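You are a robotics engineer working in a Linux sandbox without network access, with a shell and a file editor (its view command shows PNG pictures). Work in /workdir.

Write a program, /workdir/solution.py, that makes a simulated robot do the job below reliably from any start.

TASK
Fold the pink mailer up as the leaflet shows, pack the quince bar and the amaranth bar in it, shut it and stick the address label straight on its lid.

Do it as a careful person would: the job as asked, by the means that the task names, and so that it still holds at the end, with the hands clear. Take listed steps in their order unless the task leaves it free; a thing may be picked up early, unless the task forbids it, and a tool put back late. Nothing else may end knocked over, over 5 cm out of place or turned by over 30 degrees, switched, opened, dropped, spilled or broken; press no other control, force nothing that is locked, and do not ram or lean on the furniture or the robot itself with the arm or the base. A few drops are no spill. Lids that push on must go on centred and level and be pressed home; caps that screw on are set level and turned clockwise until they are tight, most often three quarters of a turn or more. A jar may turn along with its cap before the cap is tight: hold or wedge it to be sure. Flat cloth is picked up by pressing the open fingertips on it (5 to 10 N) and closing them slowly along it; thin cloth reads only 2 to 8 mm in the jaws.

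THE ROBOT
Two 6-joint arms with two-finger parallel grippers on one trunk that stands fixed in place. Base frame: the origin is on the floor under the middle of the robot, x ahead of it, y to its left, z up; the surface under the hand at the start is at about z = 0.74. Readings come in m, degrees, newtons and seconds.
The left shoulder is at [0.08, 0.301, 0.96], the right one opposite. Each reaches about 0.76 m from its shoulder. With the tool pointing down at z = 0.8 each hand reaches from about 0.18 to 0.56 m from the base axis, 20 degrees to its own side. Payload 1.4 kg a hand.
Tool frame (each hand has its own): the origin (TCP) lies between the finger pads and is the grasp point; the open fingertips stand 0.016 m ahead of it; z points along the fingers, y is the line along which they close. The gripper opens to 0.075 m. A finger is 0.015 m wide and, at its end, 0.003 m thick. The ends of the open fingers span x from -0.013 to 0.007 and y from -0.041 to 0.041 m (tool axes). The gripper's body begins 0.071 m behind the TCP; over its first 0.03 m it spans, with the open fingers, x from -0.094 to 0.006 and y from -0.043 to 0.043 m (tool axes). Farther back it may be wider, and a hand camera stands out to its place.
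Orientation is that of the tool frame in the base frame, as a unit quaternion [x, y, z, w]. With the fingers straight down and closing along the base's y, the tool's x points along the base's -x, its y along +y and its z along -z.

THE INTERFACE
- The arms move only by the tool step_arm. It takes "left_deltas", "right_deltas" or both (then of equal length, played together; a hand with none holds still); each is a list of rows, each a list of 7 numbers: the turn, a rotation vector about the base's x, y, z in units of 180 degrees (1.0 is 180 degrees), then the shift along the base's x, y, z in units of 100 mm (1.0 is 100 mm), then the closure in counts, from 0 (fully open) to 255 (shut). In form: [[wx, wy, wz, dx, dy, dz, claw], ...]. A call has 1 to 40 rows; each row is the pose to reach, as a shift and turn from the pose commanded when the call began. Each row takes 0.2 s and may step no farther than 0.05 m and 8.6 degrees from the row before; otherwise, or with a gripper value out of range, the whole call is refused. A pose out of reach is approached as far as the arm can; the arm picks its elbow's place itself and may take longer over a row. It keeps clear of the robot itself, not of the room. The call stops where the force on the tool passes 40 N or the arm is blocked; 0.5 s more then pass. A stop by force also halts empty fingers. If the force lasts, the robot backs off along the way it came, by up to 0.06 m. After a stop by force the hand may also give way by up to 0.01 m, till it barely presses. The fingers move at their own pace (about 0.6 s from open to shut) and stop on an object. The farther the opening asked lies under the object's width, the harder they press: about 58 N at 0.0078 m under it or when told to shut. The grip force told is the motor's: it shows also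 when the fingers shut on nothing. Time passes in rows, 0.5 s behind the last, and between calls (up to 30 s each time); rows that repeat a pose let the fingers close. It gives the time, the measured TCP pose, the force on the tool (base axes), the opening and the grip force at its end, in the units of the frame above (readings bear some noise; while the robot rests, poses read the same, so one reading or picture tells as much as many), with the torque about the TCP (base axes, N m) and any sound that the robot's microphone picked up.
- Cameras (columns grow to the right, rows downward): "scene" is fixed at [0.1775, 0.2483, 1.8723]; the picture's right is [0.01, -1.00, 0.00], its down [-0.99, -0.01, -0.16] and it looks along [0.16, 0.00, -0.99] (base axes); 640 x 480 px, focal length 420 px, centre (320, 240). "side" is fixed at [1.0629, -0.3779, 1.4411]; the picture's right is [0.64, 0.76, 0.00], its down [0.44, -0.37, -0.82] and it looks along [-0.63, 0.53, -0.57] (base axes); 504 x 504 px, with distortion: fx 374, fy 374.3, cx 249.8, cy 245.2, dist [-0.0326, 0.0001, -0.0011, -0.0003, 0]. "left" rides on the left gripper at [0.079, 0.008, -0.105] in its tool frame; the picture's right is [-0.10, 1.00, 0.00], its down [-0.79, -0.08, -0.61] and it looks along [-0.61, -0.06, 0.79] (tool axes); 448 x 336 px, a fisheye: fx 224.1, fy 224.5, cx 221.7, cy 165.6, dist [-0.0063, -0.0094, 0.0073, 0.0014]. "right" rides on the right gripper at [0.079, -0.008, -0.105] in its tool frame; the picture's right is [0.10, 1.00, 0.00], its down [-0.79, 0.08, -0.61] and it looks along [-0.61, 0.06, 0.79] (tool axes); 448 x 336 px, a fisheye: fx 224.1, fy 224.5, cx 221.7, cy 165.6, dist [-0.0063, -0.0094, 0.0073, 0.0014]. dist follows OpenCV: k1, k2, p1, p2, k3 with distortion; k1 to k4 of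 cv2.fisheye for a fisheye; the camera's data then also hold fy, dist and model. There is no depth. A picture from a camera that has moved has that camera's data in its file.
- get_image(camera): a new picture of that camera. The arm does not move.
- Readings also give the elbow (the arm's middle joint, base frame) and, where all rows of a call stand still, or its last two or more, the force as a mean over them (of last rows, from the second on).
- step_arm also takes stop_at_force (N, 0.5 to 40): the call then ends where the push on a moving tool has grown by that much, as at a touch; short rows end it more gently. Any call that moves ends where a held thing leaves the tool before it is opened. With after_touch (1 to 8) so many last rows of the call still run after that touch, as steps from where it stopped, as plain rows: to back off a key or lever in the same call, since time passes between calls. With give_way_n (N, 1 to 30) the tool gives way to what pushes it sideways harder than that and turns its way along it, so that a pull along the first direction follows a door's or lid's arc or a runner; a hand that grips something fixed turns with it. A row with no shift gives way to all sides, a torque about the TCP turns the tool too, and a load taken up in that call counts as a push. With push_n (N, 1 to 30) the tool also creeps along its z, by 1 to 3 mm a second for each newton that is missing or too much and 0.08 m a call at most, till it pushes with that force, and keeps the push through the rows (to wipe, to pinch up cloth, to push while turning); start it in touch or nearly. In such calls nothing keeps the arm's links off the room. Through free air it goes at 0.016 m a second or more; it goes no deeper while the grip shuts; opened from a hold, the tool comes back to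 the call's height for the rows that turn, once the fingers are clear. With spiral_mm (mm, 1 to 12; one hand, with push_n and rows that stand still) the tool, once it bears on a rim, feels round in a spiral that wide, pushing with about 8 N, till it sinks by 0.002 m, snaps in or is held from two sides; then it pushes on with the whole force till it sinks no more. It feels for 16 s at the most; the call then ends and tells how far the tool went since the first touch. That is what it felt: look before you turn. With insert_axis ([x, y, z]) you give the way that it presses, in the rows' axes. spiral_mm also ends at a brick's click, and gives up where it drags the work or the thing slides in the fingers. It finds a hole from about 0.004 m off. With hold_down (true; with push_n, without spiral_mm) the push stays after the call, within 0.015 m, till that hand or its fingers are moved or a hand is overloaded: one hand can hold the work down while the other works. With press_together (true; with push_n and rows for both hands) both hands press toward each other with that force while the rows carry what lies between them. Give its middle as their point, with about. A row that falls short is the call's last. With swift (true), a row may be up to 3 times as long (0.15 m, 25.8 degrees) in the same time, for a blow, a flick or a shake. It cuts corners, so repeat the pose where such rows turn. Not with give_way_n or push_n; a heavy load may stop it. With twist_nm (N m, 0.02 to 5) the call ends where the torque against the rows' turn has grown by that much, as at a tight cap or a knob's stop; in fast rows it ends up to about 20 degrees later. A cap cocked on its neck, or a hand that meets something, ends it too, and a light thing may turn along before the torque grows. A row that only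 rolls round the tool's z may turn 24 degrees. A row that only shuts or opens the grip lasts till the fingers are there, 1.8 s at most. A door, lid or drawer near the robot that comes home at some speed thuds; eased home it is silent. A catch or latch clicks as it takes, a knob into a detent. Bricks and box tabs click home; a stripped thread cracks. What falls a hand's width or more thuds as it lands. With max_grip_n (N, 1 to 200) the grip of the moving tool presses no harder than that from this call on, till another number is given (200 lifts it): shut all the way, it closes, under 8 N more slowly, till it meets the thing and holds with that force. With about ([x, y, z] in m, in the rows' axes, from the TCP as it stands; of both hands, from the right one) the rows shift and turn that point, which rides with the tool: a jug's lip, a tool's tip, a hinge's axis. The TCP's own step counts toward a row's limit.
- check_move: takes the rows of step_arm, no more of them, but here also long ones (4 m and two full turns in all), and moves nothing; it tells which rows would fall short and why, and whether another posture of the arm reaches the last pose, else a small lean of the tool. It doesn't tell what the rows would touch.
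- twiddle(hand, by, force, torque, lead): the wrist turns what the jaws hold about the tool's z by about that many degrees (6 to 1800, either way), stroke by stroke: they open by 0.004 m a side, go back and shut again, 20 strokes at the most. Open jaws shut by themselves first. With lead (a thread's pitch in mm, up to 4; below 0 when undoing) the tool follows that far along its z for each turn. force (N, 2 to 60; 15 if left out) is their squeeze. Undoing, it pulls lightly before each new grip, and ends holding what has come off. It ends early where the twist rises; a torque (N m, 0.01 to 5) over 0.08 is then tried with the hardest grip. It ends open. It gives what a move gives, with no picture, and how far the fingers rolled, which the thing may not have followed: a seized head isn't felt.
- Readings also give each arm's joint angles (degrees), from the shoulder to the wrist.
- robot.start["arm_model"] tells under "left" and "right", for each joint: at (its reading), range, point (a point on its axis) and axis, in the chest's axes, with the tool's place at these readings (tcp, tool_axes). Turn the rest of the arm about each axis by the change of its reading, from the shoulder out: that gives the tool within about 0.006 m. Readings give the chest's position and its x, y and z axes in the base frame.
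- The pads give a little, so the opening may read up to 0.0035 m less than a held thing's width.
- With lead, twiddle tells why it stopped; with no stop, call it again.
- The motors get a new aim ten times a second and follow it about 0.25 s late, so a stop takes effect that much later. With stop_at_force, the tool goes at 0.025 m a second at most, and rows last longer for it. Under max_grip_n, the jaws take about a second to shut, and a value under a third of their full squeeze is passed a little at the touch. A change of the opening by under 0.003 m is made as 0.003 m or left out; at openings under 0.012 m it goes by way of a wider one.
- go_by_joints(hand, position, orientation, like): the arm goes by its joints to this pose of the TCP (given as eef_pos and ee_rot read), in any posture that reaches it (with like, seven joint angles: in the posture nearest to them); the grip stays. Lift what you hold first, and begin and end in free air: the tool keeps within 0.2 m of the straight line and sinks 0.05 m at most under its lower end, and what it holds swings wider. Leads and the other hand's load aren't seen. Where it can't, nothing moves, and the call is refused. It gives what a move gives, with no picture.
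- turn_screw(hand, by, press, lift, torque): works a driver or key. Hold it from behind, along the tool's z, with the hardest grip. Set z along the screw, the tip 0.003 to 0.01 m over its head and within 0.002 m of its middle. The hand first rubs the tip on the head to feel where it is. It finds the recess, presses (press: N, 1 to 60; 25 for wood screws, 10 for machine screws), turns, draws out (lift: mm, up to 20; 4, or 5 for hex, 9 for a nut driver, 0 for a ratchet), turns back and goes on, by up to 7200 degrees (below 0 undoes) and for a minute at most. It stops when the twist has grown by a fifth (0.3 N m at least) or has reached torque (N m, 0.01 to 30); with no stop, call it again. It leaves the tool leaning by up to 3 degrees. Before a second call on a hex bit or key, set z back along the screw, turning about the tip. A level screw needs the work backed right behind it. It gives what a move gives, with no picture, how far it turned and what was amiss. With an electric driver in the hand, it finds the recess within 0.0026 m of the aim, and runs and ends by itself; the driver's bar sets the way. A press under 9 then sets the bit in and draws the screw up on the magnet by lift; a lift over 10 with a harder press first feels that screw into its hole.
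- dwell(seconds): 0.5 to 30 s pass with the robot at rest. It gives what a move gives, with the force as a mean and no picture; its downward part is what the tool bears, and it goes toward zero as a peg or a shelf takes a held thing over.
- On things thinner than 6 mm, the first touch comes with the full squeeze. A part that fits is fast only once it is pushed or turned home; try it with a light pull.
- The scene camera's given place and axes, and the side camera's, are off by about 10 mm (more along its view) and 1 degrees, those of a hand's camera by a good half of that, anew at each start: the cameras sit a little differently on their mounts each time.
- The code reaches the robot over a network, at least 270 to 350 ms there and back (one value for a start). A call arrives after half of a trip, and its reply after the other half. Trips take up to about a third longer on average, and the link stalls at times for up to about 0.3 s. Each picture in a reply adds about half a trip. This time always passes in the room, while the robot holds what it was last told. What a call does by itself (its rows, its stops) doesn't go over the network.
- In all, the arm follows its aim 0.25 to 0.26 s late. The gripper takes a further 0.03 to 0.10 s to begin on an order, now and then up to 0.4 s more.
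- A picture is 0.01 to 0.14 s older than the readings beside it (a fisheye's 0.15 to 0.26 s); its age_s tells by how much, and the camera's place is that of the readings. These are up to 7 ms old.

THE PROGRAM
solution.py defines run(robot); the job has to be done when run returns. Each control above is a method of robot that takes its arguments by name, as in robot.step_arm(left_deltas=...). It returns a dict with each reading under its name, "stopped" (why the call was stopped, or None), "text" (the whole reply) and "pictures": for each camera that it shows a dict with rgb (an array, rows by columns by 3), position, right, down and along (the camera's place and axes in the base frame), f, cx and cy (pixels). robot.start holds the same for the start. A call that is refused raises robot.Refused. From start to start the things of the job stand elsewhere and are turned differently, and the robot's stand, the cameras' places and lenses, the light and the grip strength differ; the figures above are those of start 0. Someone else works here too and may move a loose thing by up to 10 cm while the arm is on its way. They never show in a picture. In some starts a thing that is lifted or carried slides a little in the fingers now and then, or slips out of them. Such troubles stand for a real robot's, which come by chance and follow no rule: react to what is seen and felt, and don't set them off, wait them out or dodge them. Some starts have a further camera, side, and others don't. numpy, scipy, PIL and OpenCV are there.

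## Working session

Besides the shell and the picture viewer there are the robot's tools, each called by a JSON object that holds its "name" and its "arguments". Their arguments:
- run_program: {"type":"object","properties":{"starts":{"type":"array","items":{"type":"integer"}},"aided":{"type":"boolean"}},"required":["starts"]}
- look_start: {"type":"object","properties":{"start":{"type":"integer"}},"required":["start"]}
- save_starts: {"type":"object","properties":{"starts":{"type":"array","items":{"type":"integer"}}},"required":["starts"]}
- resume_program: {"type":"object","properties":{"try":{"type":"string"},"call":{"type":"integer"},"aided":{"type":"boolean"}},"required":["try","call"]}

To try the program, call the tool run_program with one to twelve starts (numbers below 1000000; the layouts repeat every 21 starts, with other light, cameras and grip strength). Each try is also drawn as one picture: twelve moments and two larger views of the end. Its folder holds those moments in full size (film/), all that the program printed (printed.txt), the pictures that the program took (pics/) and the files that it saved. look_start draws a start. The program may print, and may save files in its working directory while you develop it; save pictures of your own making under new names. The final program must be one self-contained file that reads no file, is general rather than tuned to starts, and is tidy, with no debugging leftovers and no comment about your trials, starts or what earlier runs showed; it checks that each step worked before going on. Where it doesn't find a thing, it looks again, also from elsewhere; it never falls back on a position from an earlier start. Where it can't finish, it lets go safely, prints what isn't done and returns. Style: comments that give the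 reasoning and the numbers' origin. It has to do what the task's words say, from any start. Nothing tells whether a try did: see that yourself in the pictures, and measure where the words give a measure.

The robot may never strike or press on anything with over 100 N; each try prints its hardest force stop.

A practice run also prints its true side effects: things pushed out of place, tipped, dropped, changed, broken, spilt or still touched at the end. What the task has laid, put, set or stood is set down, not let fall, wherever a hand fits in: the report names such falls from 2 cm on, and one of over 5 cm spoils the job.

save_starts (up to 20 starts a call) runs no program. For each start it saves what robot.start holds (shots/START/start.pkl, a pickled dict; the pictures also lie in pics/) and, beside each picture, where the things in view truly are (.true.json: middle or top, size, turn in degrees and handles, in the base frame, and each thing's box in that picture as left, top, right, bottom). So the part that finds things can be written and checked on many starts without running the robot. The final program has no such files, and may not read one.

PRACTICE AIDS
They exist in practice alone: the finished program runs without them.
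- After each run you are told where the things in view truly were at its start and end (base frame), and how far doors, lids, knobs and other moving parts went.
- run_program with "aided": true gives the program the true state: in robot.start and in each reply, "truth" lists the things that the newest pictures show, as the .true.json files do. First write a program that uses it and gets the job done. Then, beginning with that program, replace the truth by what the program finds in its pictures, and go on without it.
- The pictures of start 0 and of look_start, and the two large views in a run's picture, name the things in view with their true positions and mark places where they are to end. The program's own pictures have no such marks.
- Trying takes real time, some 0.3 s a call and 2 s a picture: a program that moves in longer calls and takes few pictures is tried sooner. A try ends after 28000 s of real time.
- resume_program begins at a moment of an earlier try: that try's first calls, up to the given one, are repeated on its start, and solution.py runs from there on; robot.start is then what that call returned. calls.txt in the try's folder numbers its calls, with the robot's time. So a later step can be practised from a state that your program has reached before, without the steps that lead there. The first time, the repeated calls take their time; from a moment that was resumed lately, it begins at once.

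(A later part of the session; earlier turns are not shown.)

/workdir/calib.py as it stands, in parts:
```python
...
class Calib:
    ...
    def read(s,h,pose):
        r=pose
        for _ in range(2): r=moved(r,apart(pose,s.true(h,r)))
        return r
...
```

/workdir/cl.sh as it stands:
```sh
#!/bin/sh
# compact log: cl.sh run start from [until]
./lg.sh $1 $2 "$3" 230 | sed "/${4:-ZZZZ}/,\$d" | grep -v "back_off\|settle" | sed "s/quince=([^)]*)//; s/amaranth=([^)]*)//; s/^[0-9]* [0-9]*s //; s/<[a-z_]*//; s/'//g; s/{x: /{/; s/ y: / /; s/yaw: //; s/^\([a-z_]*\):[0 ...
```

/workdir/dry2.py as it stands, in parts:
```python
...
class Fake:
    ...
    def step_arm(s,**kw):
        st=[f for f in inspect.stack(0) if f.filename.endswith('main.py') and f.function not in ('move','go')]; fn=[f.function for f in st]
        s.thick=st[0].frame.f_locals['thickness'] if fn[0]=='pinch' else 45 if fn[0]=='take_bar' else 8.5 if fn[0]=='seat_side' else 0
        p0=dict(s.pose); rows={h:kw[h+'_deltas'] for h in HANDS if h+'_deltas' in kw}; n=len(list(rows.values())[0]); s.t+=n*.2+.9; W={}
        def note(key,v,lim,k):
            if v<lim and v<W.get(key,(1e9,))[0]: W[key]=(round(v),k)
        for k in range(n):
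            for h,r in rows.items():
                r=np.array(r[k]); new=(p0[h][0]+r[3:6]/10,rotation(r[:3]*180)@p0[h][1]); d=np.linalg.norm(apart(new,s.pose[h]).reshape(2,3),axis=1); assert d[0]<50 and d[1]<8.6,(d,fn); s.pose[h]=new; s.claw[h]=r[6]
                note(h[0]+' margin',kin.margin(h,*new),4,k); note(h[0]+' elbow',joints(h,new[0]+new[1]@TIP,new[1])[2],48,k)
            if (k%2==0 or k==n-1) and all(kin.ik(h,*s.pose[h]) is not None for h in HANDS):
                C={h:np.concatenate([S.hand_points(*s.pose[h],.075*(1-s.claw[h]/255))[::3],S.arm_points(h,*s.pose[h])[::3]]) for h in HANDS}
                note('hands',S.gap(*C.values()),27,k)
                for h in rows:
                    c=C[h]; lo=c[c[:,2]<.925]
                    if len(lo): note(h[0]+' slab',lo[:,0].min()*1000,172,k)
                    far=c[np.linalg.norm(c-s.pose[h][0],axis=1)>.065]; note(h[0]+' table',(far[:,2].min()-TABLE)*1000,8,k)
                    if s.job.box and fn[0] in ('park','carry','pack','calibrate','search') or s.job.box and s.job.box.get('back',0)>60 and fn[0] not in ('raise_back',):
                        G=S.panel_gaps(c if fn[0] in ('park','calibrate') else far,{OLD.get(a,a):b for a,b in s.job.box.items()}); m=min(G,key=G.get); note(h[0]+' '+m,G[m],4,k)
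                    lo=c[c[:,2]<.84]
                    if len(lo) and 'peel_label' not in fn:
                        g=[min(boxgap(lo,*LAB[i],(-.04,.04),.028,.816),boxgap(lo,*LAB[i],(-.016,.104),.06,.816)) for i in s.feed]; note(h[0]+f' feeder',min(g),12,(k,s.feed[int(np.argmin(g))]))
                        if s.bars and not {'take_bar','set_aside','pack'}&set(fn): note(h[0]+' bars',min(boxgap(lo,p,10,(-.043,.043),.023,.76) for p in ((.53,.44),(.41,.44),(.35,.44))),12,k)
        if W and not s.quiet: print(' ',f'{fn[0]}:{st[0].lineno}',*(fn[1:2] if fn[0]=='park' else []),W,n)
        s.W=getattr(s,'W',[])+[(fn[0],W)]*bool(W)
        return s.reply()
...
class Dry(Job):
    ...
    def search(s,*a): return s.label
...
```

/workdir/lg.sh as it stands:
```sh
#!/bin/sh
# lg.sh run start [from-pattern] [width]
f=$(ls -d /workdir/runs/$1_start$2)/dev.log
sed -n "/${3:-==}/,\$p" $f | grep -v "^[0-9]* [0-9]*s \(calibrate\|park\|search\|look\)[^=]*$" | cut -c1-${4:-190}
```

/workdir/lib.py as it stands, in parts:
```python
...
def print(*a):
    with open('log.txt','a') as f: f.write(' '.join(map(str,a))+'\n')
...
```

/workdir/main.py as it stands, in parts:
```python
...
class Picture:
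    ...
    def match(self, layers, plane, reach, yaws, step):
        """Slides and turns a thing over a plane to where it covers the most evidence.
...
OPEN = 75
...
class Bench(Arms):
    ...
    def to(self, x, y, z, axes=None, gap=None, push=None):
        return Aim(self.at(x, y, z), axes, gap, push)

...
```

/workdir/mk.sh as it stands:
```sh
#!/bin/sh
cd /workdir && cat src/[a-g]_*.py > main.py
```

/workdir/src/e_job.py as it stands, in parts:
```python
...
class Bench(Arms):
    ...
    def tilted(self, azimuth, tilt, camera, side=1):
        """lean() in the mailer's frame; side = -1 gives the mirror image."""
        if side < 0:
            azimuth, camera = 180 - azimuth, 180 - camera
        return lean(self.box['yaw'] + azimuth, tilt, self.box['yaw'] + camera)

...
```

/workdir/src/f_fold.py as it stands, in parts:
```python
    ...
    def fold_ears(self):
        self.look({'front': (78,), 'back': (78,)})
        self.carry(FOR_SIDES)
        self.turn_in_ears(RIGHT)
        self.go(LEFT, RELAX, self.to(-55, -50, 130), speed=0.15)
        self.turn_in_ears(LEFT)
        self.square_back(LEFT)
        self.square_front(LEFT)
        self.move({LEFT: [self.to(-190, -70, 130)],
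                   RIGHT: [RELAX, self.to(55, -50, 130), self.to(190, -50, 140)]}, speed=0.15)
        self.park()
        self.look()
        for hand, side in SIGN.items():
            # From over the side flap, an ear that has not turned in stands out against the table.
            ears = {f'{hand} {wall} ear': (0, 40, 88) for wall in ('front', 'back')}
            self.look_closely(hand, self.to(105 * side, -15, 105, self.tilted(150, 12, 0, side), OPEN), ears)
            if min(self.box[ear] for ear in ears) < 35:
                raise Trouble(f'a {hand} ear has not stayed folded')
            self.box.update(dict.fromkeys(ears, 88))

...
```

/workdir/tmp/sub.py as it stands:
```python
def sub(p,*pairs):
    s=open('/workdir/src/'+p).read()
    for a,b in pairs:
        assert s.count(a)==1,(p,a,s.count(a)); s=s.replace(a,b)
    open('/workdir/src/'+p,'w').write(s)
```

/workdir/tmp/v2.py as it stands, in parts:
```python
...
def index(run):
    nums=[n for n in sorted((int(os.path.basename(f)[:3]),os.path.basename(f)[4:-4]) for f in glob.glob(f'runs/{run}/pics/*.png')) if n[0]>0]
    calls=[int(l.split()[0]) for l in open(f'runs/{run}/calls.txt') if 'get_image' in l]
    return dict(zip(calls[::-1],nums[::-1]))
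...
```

```bash
cd /workdir/tmp && python - <<'E'
from sub import sub
sub('f_fold.py',("(0, 40, 88) for wall in ('front', 'back')}","(0, 88) for wall in ('front', 'back')}"),
("self.to(105 * side, -15, 105, self.tilted(150, 12, 0, side), OPEN), ears)","self.to(100 * side, -20, 150, self.tilted(170, 10, 0, side), 0), ears)"),
("for ear in ears) < 35:","for ear in ears) < 25:"))
E
cd ..; ./mk.sh; sed -i "s/c if fn\[0\] in ('park','calibrate') else far/c if fn[0] in ('park','calibrate','look_closely') else far/; s/note(h\[0\]+' '+m,G\[m\],4,k)/note(h[0]+' '+m,G[m],15 if fn[0] in ('park','look_closely') else 4,k)/" dry2.py; python dry2.py 2>&1 | cut -c1-170 | grep "look_closely\|park\|Error\|^time"; echo '{"tries":3}' > cfg.json
```

```text
time 1095.5999999999997
```

{"name": "run_program", "arguments": {"starts": [11,15,16,18,19,20,13,4], "aided": true}}

```text
start 11: the program ran to its end; ended at 2133 s after 683 calls; force stops 0; side effects: none; picture: runs/101_start11/film.png
truly, at the start (base frame, m): pink mailer middle [0.52, 0.067, 0.741], turned 158.0 degrees; quince bar middle [0.481, 0.251, 0.75], turned -13.0 degrees; pink mailer inside top [0.519, 0.063, 0.743], turned 158.0 degrees; amaranth bar middle [0.573, 0.327, 0.749], turned 91.0 degrees; address label middle [0.458, -0.371, 0.815], turned -104.0 degrees; pink mailer right lid wing middle [0.363, -0.052, 0.741], turned to 0.0 degrees (shut 90.0, open 0.0); pink mailer right back ear middle [0.389, 0.029, 0.741], turned to 0.0 degrees (shut 90.0, open 0.0); pink mailer tuck flap middle [0.428, -0.165, 0.741], turned to -0.0 degrees (shut 90.0, open 0.0); pink mailer lid middle [0.458, -0.09, 0.741], turned to -0.0 degrees (shut 90.0, open 0.0); pink mailer right inner wall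 middle [0.338, 0.14, 0.741], turned to -0.0 degrees (shut 90.0, open 0.0); pink mailer right wall top middle [0.372, 0.126, 0.741], turned to -0.0 degrees (shut 90.0, open 0.0); pink mailer right outer wall middle [0.407, 0.112, 0.741], turned to -0.0 degrees (shut 90.0, open 0.0); pink mailer back wall middle [0.489, -0.013, 0.741], turned to -0.0 degrees (shut 90.0, open 0.0); pink mailer left lid wing middle [0.552, -0.128, 0.741], turned to 0.0 degrees (shut 90.0, open 0.0); pink mailer right front ear middle [0.452, 0.185, 0.741], turned to -0.0 degrees (shut 90.0, open 0.0); pink mailer left back ear middle [0.589, -0.051, 0.741], turned to 0.0 degrees (shut 90.0, open 0.0)
truly, at the end (base frame, m): pink mailer middle [0.39, 0.079, 0.741], turned -81.0 degrees; quince bar middle [0.387, 0.073, 0.753], turned -81.0 degrees; pink mailer inside top [0.394, 0.079, 0.743], turned -81.0 degrees; amaranth bar middle [0.385, 0.074, 0.772], turned 98.0 degrees; address label middle [0.458, -0.371, 0.815], turned -104.0 degrees; label feeder middle [0.5, -0.382, 0.777], turned -104.0 degrees; pink mailer left lid wing middle [0.395, 0.158, 0.854], turned to 88.5 degrees (shut 90.0, open 0.0); pink mailer left wall top middle [0.377, 0.163, 0.809], turned to 91.3 degrees (shut 90.0, open 0.0)
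truly, parts that move: pink mailer right lid wing turns from 90 (shut) to 0 (open) degrees: 0 at the start, 0 to 152.7 on the way, 85.7 at the end; pink mailer right back ear turns from 90 (shut) to 0 (open) degrees: 0 at the start, -25.3 to 157.1 on the way, 89.5 at the end; pink mailer tuck flap turns from 90 (shut) to 0 (open) degrees: -0 at the start, -0.7 to 40.1 on the way, 40.1 at the end; pink mailer lid turns from 90 (shut) to 0 (open) degrees: -0 at the start, -3.6 to 9.6 on the way, 9.6 at the end; pink mailer right inner wall turns from 90 (shut) to 0 (open) degrees: -0 at the start, -0 to 112.5 on the way, 85.4 at the end; pink mailer right wall top turns from 90 (shut) to 0 (open) degrees: -0 at the start, -0 to 99.4 on the way, 94 at the end; pink mailer right outer wall turns from 90 (shut) to 0 (open) degrees: -0 at the start, -0 to 90.4 on the way, 89.6 at the end; pink mailer back wall turns from 90 (shut) to 0 (open) degrees: -0 at the start, -0 to 145.7 on the way, 90.7 at the end
Trouble while trying to shut the lid: the lid does not stay shut
Trouble while trying to shut the lid: the lid does not stay shut
Trouble while trying to shut the lid: the lid does not stay shut
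Not done: shut the lid; stick the label on; check that the lid has stayed shut

start 15: the program ran to its end; ended at 1208 s after 425 calls; force stops 3, the hardest at 40 N; side effects: none; picture: runs/101_start15/film.png
truly, at the start (base frame, m): pink mailer middle [0.438, -0.042, 0.741], turned 15.0 degrees; quince bar middle [0.458, 0.38, 0.75], turned -76.0 degrees; pink mailer inside top [0.437, -0.038, 0.743], turned 15.0 degrees; amaranth bar middle [0.332, 0.301, 0.749], turned -16.0 degrees; address label middle [0.321, -0.318, 0.815], turned -84.0 degrees; pink mailer left outer wall middle [0.32, -0.074, 0.741], turned to -0.0 degrees (shut 90.0, open 0.0); pink mailer left wall top middle [0.284, -0.084, 0.741], turned to -0.0 degrees (shut 90.0, open 0.0); pink mailer left front ear middle [0.356, -0.152, 0.741], turned to -0.0 degrees (shut 90.0, open 0.0); pink mailer left inner wall middle [0.249, -0.094, 0.741], turned to -0.0 degrees (shut 90.0, open 0.0); pink mailer left back ear middle [0.312, 0.01, 0.741], turned to 0.0 degrees (shut 90.0, open 0.0); pink mailer left lid wing middle [0.295, 0.094, 0.741], turned to 0.0 degrees (shut 90.0, open 0.0); pink mailer front wall middle [0.46, -0.124, 0.741], turned to 0.0 degrees (shut 90.0, open 0.0); pink mailer tuck flap middle [0.371, 0.199, 0.741], turned to -0.0 degrees (shut 90.0, open 0.0); pink mailer lid middle [0.393, 0.121, 0.741], turned to -0.0 degrees (shut 90.0, open 0.0); pink mailer back wall middle [0.415, 0.041, 0.741], turned to -0.0 degrees (shut 90.0, open 0.0); label feeder middle [0.364, -0.314, 0.777], turned -84.0 degrees
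truly, at the end (base frame, m): pink mailer middle [0.403, 0.069, 0.741], turned -81.0 degrees; quince bar middle [0.4, 0.069, 0.753], turned -81.0 degrees; pink mailer inside top [0.407, 0.07, 0.743], turned -81.0 degrees; amaranth bar middle [0.4, 0.067, 0.772], turned -81.0 degrees; address label middle [0.321, -0.318, 0.815], turned -84.0 degrees; label feeder middle [0.364, -0.314, 0.777], turned -84.0 degrees
truly, parts that move: pink mailer left outer wall turns from 90 (shut) to 0 (open) degrees: -0 at the start, -0 to 90.6 on the way, 89.6 at the end; pink mailer left wall top turns from 90 (shut) to 0 (open) degrees: -0 at the start, -0 to 97.8 on the way, 91.4 at the end; pink mailer left front ear turns from 90 (shut) to 0 (open) degrees: -0 at the start, -18.1 to 166.9 on the way, 89.5 at the end; pink mailer left inner wall turns from 90 (shut) to 0 (open) degrees: -0 at the start, -0 to 111.1 on the way, 87.1 at the end; pink mailer left back ear turns from 90 (shut) to 0 (open) degrees: 0 at the start, -31.8 to 157.8 on the way, 89.5 at the end; pink mailer left lid wing turns from 90 (shut) to 0 (open) degrees: 0 at the start, 0 to 154.9 on the way, 91.5 at the end; pink mailer front wall turns from 90 (shut) to 0 (open) degrees: 0 at the start, -1.7 to 143.1 on the way, 89.3 at the end; pink mailer tuck flap turns from 90 (shut) to 0 (open) degrees: -0 at the start, -0.8 to 130 on the way, 88.5 at the end
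Trouble while trying to stick the label on: stopped in row 5 (right hand): the force on the tool passed its limit at 40 N (the readings are from after the stop); the commanded pose is now the measured one
Trouble while trying to stick the label on: stopped in row 5 (right hand): the force on the tool passed its limit at 40 N (the readings are from after the stop); the commanded pose is now the measured one
Trouble while trying to stick the label on: stopped in row 2 (right hand): the force on the tool passed its limit at 40 N (the readings are from after the stop); the commanded pose is now the measured one
Not done: stick the label on; check that the lid has stayed shut

start 16: the program ran to its end; ended at 282 s after 134 calls; force stops 0; side effects: dulces box front is still touched; picture: runs/101_start16/film.png
truly, at the start (base frame, m): pink mailer middle [0.469, -0.163, 0.741], turned 44.0 degrees; quince bar middle [0.597, 0.409, 0.75], turned 10.0 degrees; pink mailer inside top [0.466, -0.16, 0.743], turned 44.0 degrees; amaranth bar middle [0.432, 0.157, 0.749], turned -62.0 degrees; address label middle [0.531, -0.43, 0.815], turned -102.0 degrees; pink mailer tuck flap middle [0.297, 0.018, 0.741], turned to -0.0 degrees (shut 90.0, open 0.0); pink mailer lid middle [0.352, -0.04, 0.741], turned to -0.0 degrees (shut 90.0, open 0.0); pink mailer right lid wing middle [0.426, 0.03, 0.741], turned to 0.0 degrees (shut 90.0, open 0.0); pink mailer left lid wing middle [0.278, -0.11, 0.741], turned to 0.0 degrees (shut 90.0, open 0.0); pink mailer back wall middle [0.41, -0.101, 0.741], turned to -0.0 degrees (shut 90.0, open 0.0); pink mailer right back ear middle [0.489, -0.028, 0.741], turned to 0.0 degrees (shut 90.0, open 0.0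); pink mailer left back ear middle [0.333, -0.176, 0.741], turned to 0.0 degrees (shut 90.0, open 0.0); pink mailer left inner wall middle [0.326, -0.298, 0.741], turned to -0.0 degrees (shut 90.0, open 0.0); pink mailer left wall top middle [0.353, -0.273, 0.741], turned to -0.0 degrees (shut 90.0, open 0.0); pink mailer right outer wall middle [0.557, -0.078, 0.741], turned to -0.0 degrees (shut 90.0, open 0.0); pink mailer left outer wall middle [0.38, -0.247, 0.741], turned to -0.0 degrees (shut 90.0, open 0.0)
truly, at the end (base frame, m): pink mailer middle [0.131, 0.185, 0.101], turned 147.0 degrees; quince bar middle [0.533, 0.464, 0.75], turned -1.0 degrees; pink mailer inside top [0.133, 0.187, 0.098], turned 147.0 degrees; amaranth bar middle [0.401, 0.464, 0.749], turned 0.0 degrees; address label middle [0.531, -0.43, 0.815], turned -102.0 degrees; label feeder middle [0.573, -0.438, 0.777], turned -102.0 degrees
truly, parts that move: pink mailer tuck flap turns from 90 (shut) to 0 (open) degrees: -0 at the start, -0 to 0.1 on the way, 0.1 at the end; pink mailer lid turns from 90 (shut) to 0 (open) degrees: -0 at the start, -0 to -0 on the way, -0 at the end; pink mailer right lid wing turns from 90 (shut) to 0 (open) degrees: 0 at the start, 0 to 0.2 on the way, 0.2 at the end; pink mailer left lid wing turns from 90 (shut) to 0 (open) degrees: 0 at the start, 0 to 0 on the way, 0 at the end; pink mailer back wall turns from 90 (shut) to 0 (open) degrees: -0 at the start, -0 to -0 on the way, 0 at the end; pink mailer right back ear turns from 90 (shut) to 0 (open) degrees: 0 at the start, 0 to 0.3 on the way, 0.3 at the end; pink mailer left back ear turns from 90 (shut) to 0 (open) degrees: 0 at the start, 0 to 0 on the way, 0 at the end; pink mailer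 left inner wall turns from 90 (shut) to 0 (open) degrees: -0 at the start, -0 to -0 on the way, -0 at the end
Trouble while trying to bring the blank within reach: the blank is not to be found
Trouble while trying to bring the blank within reach: the blank is not to be found
Trouble while trying to bring the blank within reach: the blank is not to be found
Not done: bring the blank within reach; start the folds; raise the back wall; raise the front wall; fold the ears; fold the left side wall; fold the right side wall; pack the quince bar; pack the amaranth bar; fold the right wing; fold the left wing; shut the lid; stick the label on; check that the lid has stayed shut

start 18: the program ran to its end; ended at 1528 s after 531 calls; force stops 1, the hardest at 40 N; side effects: none; picture: runs/101_start18/film.png
truly, at the start (base frame, m): pink mailer middle [0.439, -0.071, 0.741], turned -82.0 degrees; quince bar middle [0.335, 0.393, 0.75], turned 37.0 degrees; pink mailer inside top [0.443, -0.071, 0.743], turned -82.0 degrees; amaranth bar middle [0.504, 0.317, 0.749], turned -98.0 degrees; address label middle [0.39, -0.404, 0.815], turned -126.0 degrees; pink mailer front wall middle [0.355, -0.083, 0.741], turned to 0.0 degrees (shut 90.0, open 0.0); pink mailer right front ear middle [0.371, -0.19, 0.741], turned to -0.0 degrees (shut 90.0, open 0.0); pink mailer left inner wall middle [0.412, 0.123, 0.741], turned to -0.0 degrees (shut 90.0, open 0.0); pink mailer left front ear middle [0.341, 0.024, 0.741], turned to -0.0 degrees (shut 90.0, open 0.0); pink mailer left wall top middle [0.417, 0.087, 0.741], turned to -0.0 degrees (shut 90.0, open 0.0); pink mailer right outer wall middle [0.456, -0.193, 0.741], turned to -0.0 degrees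 (shut 90.0, open 0.0); pink mailer left outer wall middle [0.422, 0.05, 0.741], turned to -0.0 degrees (shut 90.0, open 0.0); pink mailer right wall top middle [0.461, -0.23, 0.741], turned to -0.0 degrees (shut 90.0, open 0.0); pink mailer right inner wall middle [0.466, -0.266, 0.741], turned to -0.0 degrees (shut 90.0, open 0.0); pink mailer back wall middle [0.524, -0.059, 0.741], turned to -0.0 degrees (shut 90.0, open 0.0); pink mailer right back ear middle [0.537, -0.166, 0.741], turned to 0.0 degrees (shut 90.0, open 0.0)
truly, at the end (base frame, m): pink mailer middle [0.397, 0.069, 0.741], turned -81.0 degrees; quince bar middle [0.396, 0.066, 0.753], turned -82.0 degrees; pink mailer inside top [0.401, 0.07, 0.743], turned -81.0 degrees; amaranth bar middle [0.397, 0.063, 0.772], turned 99.0 degrees; address label middle [0.402, 0.055, 0.809], turned -81.0 degrees; label feeder middle [0.425, -0.429, 0.777], turned -126.0 degrees
truly, parts that move: pink mailer front wall turns from 90 (shut) to 0 (open) degrees: 0 at the start, -1.2 to 144.4 on the way, 89.3 at the end; pink mailer right front ear turns from 90 (shut) to 0 (open) degrees: -0 at the start, -21 to 149.3 on the way, 89.5 at the end; pink mailer left inner wall turns from 90 (shut) to 0 (open) degrees: -0 at the start, -0 to 111.8 on the way, 87.3 at the end; pink mailer left front ear turns from 90 (shut) to 0 (open) degrees: -0 at the start, -21 to 164 on the way, 89.5 at the end; pink mailer left wall top turns from 90 (shut) to 0 (open) degrees: -0 at the start, -11.7 to 97.3 on the way, 92.1 at the end; pink mailer right outer wall turns from 90 (shut) to 0 (open) degrees: -0 at the start, -0.1 to 90.4 on the way, 89.6 at the end; pink mailer left outer wall turns from 90 (shut) to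 0 (open) degrees: -0 at the start, -0 to 90.5 on the way, 89.6 at the end; pink mailer right wall top turns from 90 (shut) to 0 (open) degrees: -0 at the start, -0.5 to 98.6 on the way, 93.5 at the end
Trouble while trying to bring the blank within reach: stopped in row 12 (right hand): the force on the tool passed its limit at 40 N (the readings are from after the stop); the commanded pose is now the measured one
Trouble while trying to start the folds: the walls do not come off the table
The mailer is folded, packed, shut and labelled.

start 19: the program ran to its end; ended at 1226 s after 426 calls; force stops 0; side effects: none; picture: runs/101_start19/film.png
truly, at the start (base frame, m): pink mailer middle [0.45, 0.004, 0.741], turned -63.0 degrees; quince bar middle [0.58, 0.257, 0.75], turned 10.0 degrees; pink mailer inside top [0.454, 0.006, 0.743], turned -63.0 degrees; amaranth bar middle [0.54, 0.38, 0.749], turned 137.0 degrees; address label middle [0.419, -0.313, 0.815], turned -117.0 degrees; pink mailer left inner wall middle [0.36, 0.179, 0.741], turned to -0.0 degrees (shut 90.0, open 0.0); pink mailer left wall top middle [0.377, 0.146, 0.741], turned to -0.0 degrees (shut 90.0, open 0.0); pink mailer left front ear middle [0.326, 0.061, 0.741], turned to -0.0 degrees (shut 90.0, open 0.0); pink mailer left outer wall middle [0.394, 0.113, 0.741], turned to -0.0 degrees (shut 90.0, open 0.0); pink mailer front wall middle [0.374, -0.035, 0.741], turned to 0.0 degrees (shut 90.0, open 0.0); pink mailer right front ear middle [0.425, -0.13, 0.741], turned to -0.0 degrees (shut 90.0, open 0.0); pink mailer left back ear middle [0.475, 0.139, 0.741], turned to 0.0 degrees (shut 90.0, open 0.0); pink mailer right outer wall middle [0.506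, -0.104, 0.741], turned to -0.0 degrees (shut 90.0, open 0.0); pink mailer back wall middle [0.526, 0.044, 0.741], turned to -0.0 degrees (shut 90.0, open 0.0); pink mailer left lid wing middle [0.553, 0.172, 0.741], turned to 0.0 degrees (shut 90.0, open 0.0); pink mailer right wall top middle [0.523, -0.138, 0.741], turned to -0.0 degrees (shut 90.0, open 0.0)
truly, at the end (base frame, m): pink mailer middle [0.395, 0.067, 0.741], turned -81.0 degrees; quince bar middle [0.394, 0.065, 0.753], turned -81.0 degrees; pink mailer inside top [0.399, 0.067, 0.743], turned -81.0 degrees; amaranth bar middle [0.394, 0.068, 0.772], turned 99.0 degrees; address label middle [0.396, 0.051, 0.809], turned -81.0 degrees; label feeder middle [0.457, -0.332, 0.777], turned -118.0 degrees
truly, parts that move: pink mailer left inner wall turns from 90 (shut) to 0 (open) degrees: -0 at the start, -1.3 to 111.5 on the way, 87.5 at the end; pink mailer left wall top turns from 90 (shut) to 0 (open) degrees: -0 at the start, -2.2 to 98.1 on the way, 91.9 at the end; pink mailer left front ear turns from 90 (shut) to 0 (open) degrees: -0 at the start, -21.2 to 163.7 on the way, 89.5 at the end; pink mailer left outer wall turns from 90 (shut) to 0 (open) degrees: -0 at the start, -6 to 90.5 on the way, 89.6 at the end; pink mailer front wall turns from 90 (shut) to 0 (open) degrees: 0 at the start, -1.9 to 144.3 on the way, 89.3 at the end; pink mailer right front ear turns from 90 (shut) to 0 (open) degrees: -0 at the start, -21.2 to 157 on the way, 89.5 at the end; pink mailer left back ear turns from 90 (shut) to 0 (open) degrees: 0 at the start, -30.8 to 158.9 on the way, 89.5 at the end; pink mailer right outer wall turns from 90 (shut) to 0 (open) degrees: -0 at the start, -0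 to 90.4 on the way, 89.6 at the end
The mailer is folded, packed, shut and labelled.

start 20: the program ran to its end; ended at 2042 s after 659 calls; force stops 0; side effects: none; picture: runs/101_start20/film.png
truly, at the start (base frame, m): pink mailer middle [0.331, 0.006, 0.741], turned -102.0 degrees; quince bar middle [0.281, 0.288, 0.75], turned 5.0 degrees; pink mailer inside top [0.335, 0.006, 0.743], turned -102.0 degrees; amaranth bar middle [0.5, 0.307, 0.749], turned 135.0 degrees; address label middle [0.467, -0.393, 0.815], turned -121.0 degrees; pink mailer right outer wall middle [0.306, -0.113, 0.741], turned to -0.0 degrees (shut 90.0, open 0.0); pink mailer right wall top middle [0.299, -0.15, 0.741], turned to -0.0 degrees (shut 90.0, open 0.0); pink mailer left inner wall middle [0.371, 0.199, 0.741], turned to -0.0 degrees (shut 90.0, open 0.0); pink mailer left wall top middle [0.364, 0.163, 0.741], turned to -0.0 degrees (shut 90.0, open 0.0); pink mailer right inner wall middle [0.291, -0.186, 0.741], turned to -0.0 degrees (shut 90.0, open 0.0); pink mailer right back ear middle [0.391, -0.116, 0.741], turned to 0.0 degrees (shut 90.0, open 0.0); pink mailer left outer wall middle [0.356, 0.126, 0.741], turned to -0.0 degrees (shut 90.0, open 0.0); pink mailer right front ear middle [0.227, -0.082, 0.741], turned to -0.0 degrees (shut 90.0, open 0.0); pink mailer left front ear middle [0.271, 0.129, 0.741], turned to -0.0 degrees (shut 90.0, open 0.0); pink mailer left back ear middle [0.435, 0.095, 0.741], turned to 0.0 degrees (shut 90.0, open 0.0); pink mailer back wall middle [0.415, -0.011, 0.741], turned to -0.0 degrees (shut 90.0, open 0.0)
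truly, at the end (base frame, m): pink mailer middle [0.388, 0.073, 0.741], turned -79.0 degrees; quince bar middle [0.383, 0.07, 0.753], turned -79.0 degrees; pink mailer inside top [0.391, 0.074, 0.743], turned -79.0 degrees; amaranth bar middle [0.382, 0.072, 0.772], turned 100.0 degrees; address label middle [0.467, -0.393, 0.815], turned -121.0 degrees; label feeder middle [0.504, -0.415, 0.777], turned -121.0 degrees; pink mailer left lid wing middle [0.39, 0.152, 0.854], turned to 89.3 degrees (shut 90.0, open 0.0)
truly, parts that move: pink mailer right outer wall turns from 90 (shut) to 0 (open) degrees: -0 at the start, -0 to 90.4 on the way, 89.6 at the end; pink mailer right wall top turns from 90 (shut) to 0 (open) degrees: -0 at the start, -0 to 99.3 on the way, 94 at the end; pink mailer left inner wall turns from 90 (shut) to 0 (open) degrees: -0 at the start, -0 to 110.9 on the way, 88.4 at the end; pink mailer left wall top turns from 90 (shut) to 0 (open) degrees: -0 at the start, -10.3 to 96.9 on the way, 92.1 at the end; pink mailer right inner wall turns from 90 (shut) to 0 (open) degrees: -0 at the start, -0.1 to 107.4 on the way, 85.4 at the end; pink mailer right back ear turns from 90 (shut) to 0 (open) degrees: 0 at the start, -27.9 to 156.4 on the way, 89.5 at the end; pink mailer left outer wall turns from 90 (shut) to 0 (open) degrees: -0 at the start, -0.2 to 90.6 on the way, 89.6 at the end; pink mailer right front ear turns from 90 (shut) to 0 (open) degrees: -0 at the start, -17.5 to 151.3 on the way, 89.5 at the end
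Trouble while trying to shut the lid: the lid does not stay shut
Trouble while trying to shut the lid: the lid does not stay shut
Trouble while trying to shut the lid: the lid does not stay shut
Not done: shut the lid; stick the label on; check that the lid has stayed shut

start 13: the program ran to its end; ended at 1354 s after 484 calls; force stops 0; side effects: none; picture: runs/101_start13/film.png
truly, at the start (base frame, m): pink mailer middle [0.492, -0.005, 0.741], turned -180.0 degrees; quince bar middle [0.555, 0.185, 0.75], turned 86.0 degrees; pink mailer inside top [0.492, -0.009, 0.743], turned -180.0 degrees; amaranth bar middle [0.488, 0.308, 0.749], turned 176.0 degrees; address label middle [0.418, -0.44, 0.815], turned -100.0 degrees; pink mailer right lid wing middle [0.391, -0.175, 0.741], turned to 0.0 degrees (shut 90.0, open 0.0); pink mailer right back ear middle [0.384, -0.09, 0.741], turned to 0.0 degrees (shut 90.0, open 0.0); pink mailer right inner wall middle [0.295, -0.006, 0.741], turned to -0.0 degrees (shut 90.0, open 0.0); pink mailer right wall top middle [0.332, -0.006, 0.741], turned to -0.0 degrees (shut 90.0, open 0.0); pink mailer right outer wall middle [0.369, -0.006, 0.741], turned to -0.0 degrees (shut 90.0, open 0.0); pink mailer lid middle [0.493, -0.175, 0.741], turned to -0.0 degrees (shut 90.0, open 0.0); pink mailer back wall middle [0.492, -0.091, 0.741], turned to -0.0 degrees (shut 90.0, open 0.0); pink mailer tuck flap middle [0.493, -0.255, 0.741], turned to -0.0 degrees (shut 90.0, open 0.0); pink mailer right front ear middle [0.383, 0.078, 0.741], turned to -0.0 degrees (shut 90.0, open 0.0); pink mailer left lid wing middle [0.595, -0.173, 0.741], turned to 0.0 degrees (shut 90.0, open 0.0); pink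 mailer front wall middle [0.491, 0.08, 0.741], turned to 0.0 degrees (shut 90.0, open 0.0)
truly, at the end (base frame, m): pink mailer middle [0.401, 0.074, 0.741], turned -82.0 degrees; quince bar middle [0.399, 0.071, 0.753], turned 97.0 degrees; pink mailer inside top [0.405, 0.074, 0.743], turned -82.0 degrees; amaranth bar middle [0.398, 0.071, 0.772], turned 97.0 degrees; address label middle [0.411, 0.055, 0.81], turned -84.0 degrees; label feeder middle [0.46, -0.447, 0.777], turned -100.0 degrees
truly, parts that move: pink mailer right lid wing turns from 90 (shut) to 0 (open) degrees: 0 at the start, -1.3 to 153 on the way, 89.2 at the end; pink mailer right back ear turns from 90 (shut) to 0 (open) degrees: 0 at the start, -29.5 to 160.8 on the way, 89.7 at the end; pink mailer right inner wall turns from 90 (shut) to 0 (open) degrees: -0 at the start, -0.1 to 111.9 on the way, 85.5 at the end; pink mailer right wall top turns from 90 (shut) to 0 (open) degrees: -0 at the start, -0 to 98.8 on the way, 93.9 at the end; pink mailer right outer wall turns from 90 (shut) to 0 (open) degrees: -0 at the start, -0.1 to 90.4 on the way, 89.6 at the end; pink mailer lid turns from 90 (shut) to 0 (open) degrees: -0 at the start, -10.8 to 91.5 on the way, 91.5 at the end; pink mailer back wall turns from 90 (shut) to 0 (open) degrees: -0 at the start, -0.1 to 147.6 on the way, 91.1 at the end; pink mailer tuck flap turns from 90 (shut) to 0 (open) degrees: -0 at the start, -3.9 to 132.4 on the way, 88.1 at the end
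Trouble while trying to pack the quince bar: the jaws have not closed on the quince bar
The mailer is folded, packed, shut and labelled.

start 4: the program ran to its end; ended at 1318 s after 457 calls; force stops 0; side effects: none; picture: runs/101_start4/film.png
truly, at the start (base frame, m): pink mailer middle [0.437, 0.025, 0.741], turned 142.0 degrees; quince bar middle [0.43, 0.295, 0.75], turned -56.0 degrees; pink mailer inside top [0.434, 0.022, 0.743], turned 142.0 degrees; amaranth bar middle [0.327, 0.413, 0.749], turned 65.0 degrees; address label middle [0.48, -0.339, 0.815], turned -63.0 degrees; pink mailer right front ear middle [0.403, 0.158, 0.741], turned to -0.0 degrees (shut 90.0, open 0.0); pink mailer right lid wing middle [0.253, -0.046, 0.741], turned to 0.0 degrees (shut 90.0, open 0.0); pink mailer right inner wall middle [0.281, 0.145, 0.741], turned to -0.0 degrees (shut 90.0, open 0.0); pink mailer right wall top middle [0.31, 0.123, 0.741], turned to -0.0 degrees (shut 90.0, open 0.0); pink mailer right outer wall middle [0.34, 0.1, 0.741], turned to -0.0 degrees (shut 90.0, open 0.0); pink mailer right back ear middle [0.3, 0.025, 0.741], turned to 0.0 degrees (shut 90.0, open 0.0); pink mailer lid middle [0.333, -0.109, 0.741], turned to -0.0 degrees (shut 90.0, open 0.0); pink mailer tuck flap middle [0.284, -0.172, 0.741], turned to -0.0 degrees (shut 90.0, open 0.0); pink mailer back wall middle [0.385, -0.042, 0.741], turned to -0.0 degrees (shut 90.0, open 0.0); pink mailer front wall middle [0.489, 0.093, 0.741], turned to 0.0 degrees (shut 90.0, open 0.0); pink mailer left lid wing middle [0.415, -0.171, 0.741], turned to 0.0 degrees (shut 90.0, open 0.0)
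truly, at the end (base frame, m): pink mailer middle [0.429, 0.08, 0.741], turned -62.0 degrees; quince bar middle [0.429, 0.079, 0.753], turned -63.0 degrees; pink mailer inside top [0.433, 0.082, 0.743], turned -62.0 degrees; amaranth bar middle [0.427, 0.078, 0.772], turned -62.0 degrees; address label middle [0.442, 0.062, 0.809], turned -63.0 degrees; label feeder middle [0.518, -0.319, 0.777], turned -63.0 degrees
truly, parts that move: pink mailer right front ear turns from 90 (shut) to 0 (open) degrees: -0 at the start, -19.3 to 153.5 on the way, 89.5 at the end; pink mailer right lid wing turns from 90 (shut) to 0 (open) degrees: 0 at the start, -1 to 150.6 on the way, 89.1 at the end; pink mailer right inner wall turns from 90 (shut) to 0 (open) degrees: -0 at the start, -0.1 to 110 on the way, 86.5 at the end; pink mailer right wall top turns from 90 (shut) to 0 (open) degrees: -0 at the start, -0 to 99 on the way, 92.9 at the end; pink mailer right outer wall turns from 90 (shut) to 0 (open) degrees: -0 at the start, -0.1 to 90.4 on the way, 89.6 at the end; pink mailer right back ear turns from 90 (shut) to 0 (open) degrees: 0 at the start, -30.2 to 159.6 on the way, 89.5 at the end; pink mailer lid turns from 90 (shut) to 0 (open) degrees: -0 at the start, -6.2 to 91.5 on the way, 91.5 at the end; pink mailer tuck flap turns from 90 (shut) to 0 (open) degrees: -0 at the start, -0 to 127.2 on the way, 88.1 at the end
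Trouble while trying to check that the lid has stayed shut: a pose was out of reach
Trouble while trying to check that the lid has stayed shut: a pose was out of reach
Trouble while trying to check that the lid has stayed shut: a pose was out of reach
Not done: check that the lid has stayed shut
```

```bash
cd /workdir; sed -i 's/| awk/| sed "s\/ (the readings[^|]*one\/\/; s\/stopped in \/\/; s\/the force on the tool passed its limit at\/\/" | awk/' cl.sh; ./cl.sh 101 16 "== bring" "BACK OFF" | cut -c1-420 | head -8; ./cl.sh 101 18 "== bring" "== raise the back" | grep -v "^ *found" | cut -c1-520 | head -16
```

```text
== bring the blank within reach (call 53)|
 found the blank [476.0, -160.0, 44.0, 97.0]| look {478, -159, 44} true (469, -163, 44) {}|
bring_blank L[66,201,13]w0f2 R[-44,-69,13]w0f1 | look {478, -159, 44} true (469, -163, 44) {}|
bring_blank L[66,201,0]w0f12 R[-45,-70,1]w0f13 | L[295,329,5]w0f3 R[24,221,5]w0f9 box=(343,45,41)| L[295,329,5]w0f2 R[13,232,7]w0f7 box=(340,45,41,tilt2)| L[295,330,105]w0f2 R[11,233,106]w0f2 box=(336,45,43,tilt25)|park L[290,699,209]w0f2 R[-468,-91,209]w0f3 HEARD thud box=(130,184,148,tilt155)| TROUBLE the blank is not to be found [] 880|
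== bring the blank within reach (call 53)|
bring_blank L[-66,154,16]w0f11 R[139,-29,16]w0f2 | look {439, -69, -82} true (439, -71, -82) {}|
bring_blank L[-67,152,2]w0f13 R[139,-29,2]w0f12 | L[-279,74,0]w0f16 R[-26,-29,3]w0f13 box=(376,70,-66)| L[-306,11,3]w0f8 R[-39,28,4]w0f9 STOP row 12 (right hand): 40 N box=(| TROUBLE row 12 (right hand):  40 N [] 748| BACK OFF| found the blank [386.0, 66.0, -41.0, 98.0]| look {386, 66, -41} true (386, 65, -41) {}|
bring_blank L[-67,201,13]w0f1 R[1,-94,13]w0f6 | look {386, 66, -41} true (386, 65, -41) {}|
bring_blank L[-66,200,0]w0f12 R[0,-92,4]w0f18 | L[-205,108,5]w0f2 R[45,-48,10]w0f5 box=(384,75,-8)| L[-208,105,104]w0f2 R[45,-45,110]w0f8| found the blank [384.0, 76.0, -8.0, 95.0]| look {384, 77, -8} true (384, 75, -8) {}|
bring_blank L[-69,178,15]w0f1 R[-66,-91,16]w0f1 | look {384, 77, -8} true (384, 75, -8) {}|
bring_blank L[-66,178,2]w0f10 R[-66,-92,4]w0f18 | L[-108,166,7]w0f2 R[-36,-102,9]w0f6 box=(382,76,-3)| L[-108,165,108]w0f2 R[-35,-104,108]w0f1| found the blank [382.0, 78.0, -3.0, 95.0]| look {382, 77, -3} true (382, 76, -3) {}|
 calibrated [380.3, 77.2, -2.8] true (382, 76, -3) views 28|== start the folds (call 122)|
 look {381, 77, -3, base: 0, front: -1, back: 0} true (382, 76, -3) {base: None, front: 0, back: 0}|
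start_folds L[-27,79,14]w0f2 R[-34,-101,10]w60f2 | L[-27,78,1]w0f24 R[-32,-102,2]w59f14| L[-28,74,3]w0f25 R[-33,-83,5]w60f13 box=(381,73,-3)| R[-28,0,134]w60f4|| L[-28,76,2]w0f21 R[-30,-56,135]w60f5| R[28,-88,19]w0f4| L[45,10,85]w0f5|pin L[41,14,0]w0f21 |start_folds R[33,-79,43]w0f4 | R[30,-134,109]w0f2| L[13,150,158]w0f2| look {380, 74, -3, base: 1, front: -1, back: 0} true (381, 73, -3) {base: None, front: 0, back: 0}|
start_folds L[-26,78,13]w0f2 R[-30,-100,12]w60f3 | L[-27,77,2]w0f22 R[-30,-102,2]w60f12| L[-27,76,3]w0f22 R[-31,-81,5]w61f10| R[-28,-2,134]w60f6 box=(381,72,-3,tilt1)|| L[-27,77,2]w0f21 R[-31,-56,135]w60f5| R[29,-88,18]w0f3| L[46,12,86]w0f5|pin L[42,13,0]w0f20 box=(381,72,-3)|start_folds R[31,-79,44]w0f2 | R[30,-136,108]w0f3| L[7,150,158]w0f2 box=(381,72,-3,tilt1)| look {380, 73, -3, base: 0, front: 3, back: 0} true (381, 72, -3, tilt1) {base: None, front: 0, back: 1}|
start_folds L[-24,77,13]w0f2 R[-28,-101,7]w60f2 | L[-27,78,2]w0f23 R[-29,-102,3]w60f14| L[-27,75,2]w0f27 R[-31,-81,5]w61f7 box=(381,72,-3)| R[-28,-2,135]w60f5 box=(381,71,-3,tilt1)|| L[-27,76,2]w0f23 R[-32,-57,136]w60f1| R[30,-89,18]w0f3| L[44,10,87]w0f6|pin L[42,12,0]w0f20 box=(381,71,-3)|start_folds R[32,-79,43]w0f2 | R[30,-135,108]w0f2| L[7,152,160]w0f3 box=(381,71,-3,tilt1)| TROUBLE the walls do not come off the table [] 1297| BACK OFF| look {380, 72, -3, base: 1, front: 0, back: 1} true (381, 71, -3, tilt1) {b
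start_folds L[-25,76,12]w0f1 R[-29,-100,12]w60f2 | L[-27,77,2]w0f24 R[-29,-101,3]w60f12| L[-27,75,3]w0f25 R[-30,-81,5]w60f10| R[-32,-23,130]w60f8 box=(382,86,-3,tilt46) front=13 LT=-12 back=46|| L[-29,76,1]w0f25 R[-31,-57,136]w60f5 box=(381,71,-3,tilt14) front=0 LT=0 LO=3 back=14| R[30,-100,12]w0f12 box=(381,71,-3,tilt13)| L[44,10,87]w0f5 box=(380,79,-2,tilt15)|pin L[41,11,1]w0f20 box=(380,78,-2) front=27|start_folds R[29,-86,37]w0f5 front=43| R[30,-134,108]w0f3 front=19| L[9,150,158]w0f2 box=(380,80,-2,tilt16)| lo
```

```bash
cd /workdir && cat > tmp/s3.py <<'E'
import re,glob,numpy as np,sys
def R(a): c,s=np.cos(np.radians(a)),np.sin(np.radians(a)); return np.array([[c,-s],[s,c]])
for f in sorted(sum((glob.glob(f'runs/{r}_start*/dev.log') for r in sys.argv[1:]),[])):
    t=open(f).read(); t=t[t.index('== bring'):]; t=t[:t.index('== start') if '== start' in t else None]
    out=[]
    for seg in t.split('   look ')[1:]:
        L=[l for l in seg.split('\n') if re.search(r's bring_blank:\d+ L',l)]
        if len(L)<3: continue
        m=re.match(r"\{'x': (-?\d+), 'y': (-?\d+), 'yaw': (-?\d+)\} true \((-?\d+), (-?\d+), (-?\d+)",seg); v=list(map(int,m.groups())); e,t0=v[:3],v[3:]
        P=[np.array([eval(x) for x in re.findall(r'[LR](\[[^]]*\])',l)]) for l in L[:-1]]; F=[re.findall(r'f(\d+)',l[20:]) for l in L[:-1]]
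        b=re.findall(r'box=\((-?\d+),(-?\d+),(-?\d+)',seg)
        if not b: continue
        b=list(map(int,b[min(len(b)-1,len(L)-2)])); off=np.array(e[:2])-t0[:2]
        W=lambda p:R(e[2])@p[:2]+e[:2]-off
        s=[np.linalg.norm(R(-b[2])@(W(P[-1][i])-b[:2])-P[0][i][:2]) for i in (0,1)]; d=[np.linalg.norm(P[-1][i][:2]-P[0][i][:2]) for i in (0,1)]
        out.append(f"L{s[0]:.0f}/{d[0]:.0f} R{s[1]:.0f}/{d[1]:.0f}")
    print(f[5:-8],' | '.join(out))
E
python tmp/s3.py 096 099 101
```

```text
096_start0 L61/127 R30/198 | L33/57 R18/36
096_start12 L101/165 R38/249 | L87/214 R48/184 | L55/156 R24/124 | L30/53 R19/29
096_start3 L23/265 R127/151 | L32/235 R80/167 | L21/30 R36/69 | L10/11 R39/51 | L4/5 R24/37
096_start5 L91/112 R35/186 | L49/112 R30/105 | L33/73 R19/30
099_start10 L33/232 R28/231 | L15/32 R12/29
099_start11 L105/35 R62/246 | L65/193 R45/163
099_start14 L98/179 R37/301 | L79/215 R43/180 | L39/122 R35/135 | L28/48 R23/37
099_start7 L197/250 R26/202 | L92/232 R26/108 | L37/61 R29/58 | L37/58 R24/35 | L17/34 R20/26
099_start8 L48/187 R16/73 | L31/51 R2/18
099_start9 L31/239 R28/150 | L15/36 R15/38
101_start11 L83/39 R41/239 | L57/225 R38/175 | L42/103 R43/168 | L34/58 R26/48 | L34/49 R20/28
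101_start13 L72/287 R83/252 | L58/160 R33/62 | L28/154 R53/192 | L30/96 R45/79 | L21/34 R36/52 | L5/7 R32/39
101_start15 L36/161 R27/166 | L18/36 R16/32
101_start16 L210/262 R60/308
101_start18 L40/226 R64/165 | L44/167 R23/63 | L25/44 R24/32
101_start19 L57/291 R28/122 | L34/65 R22/38
101_start20 L24/137 R81/238 | L41/166 R31/110 | L25/36 R23/32
101_start4 L78/218 R34/234 | L39/156 R31/169 | L31/55 R19/38
```

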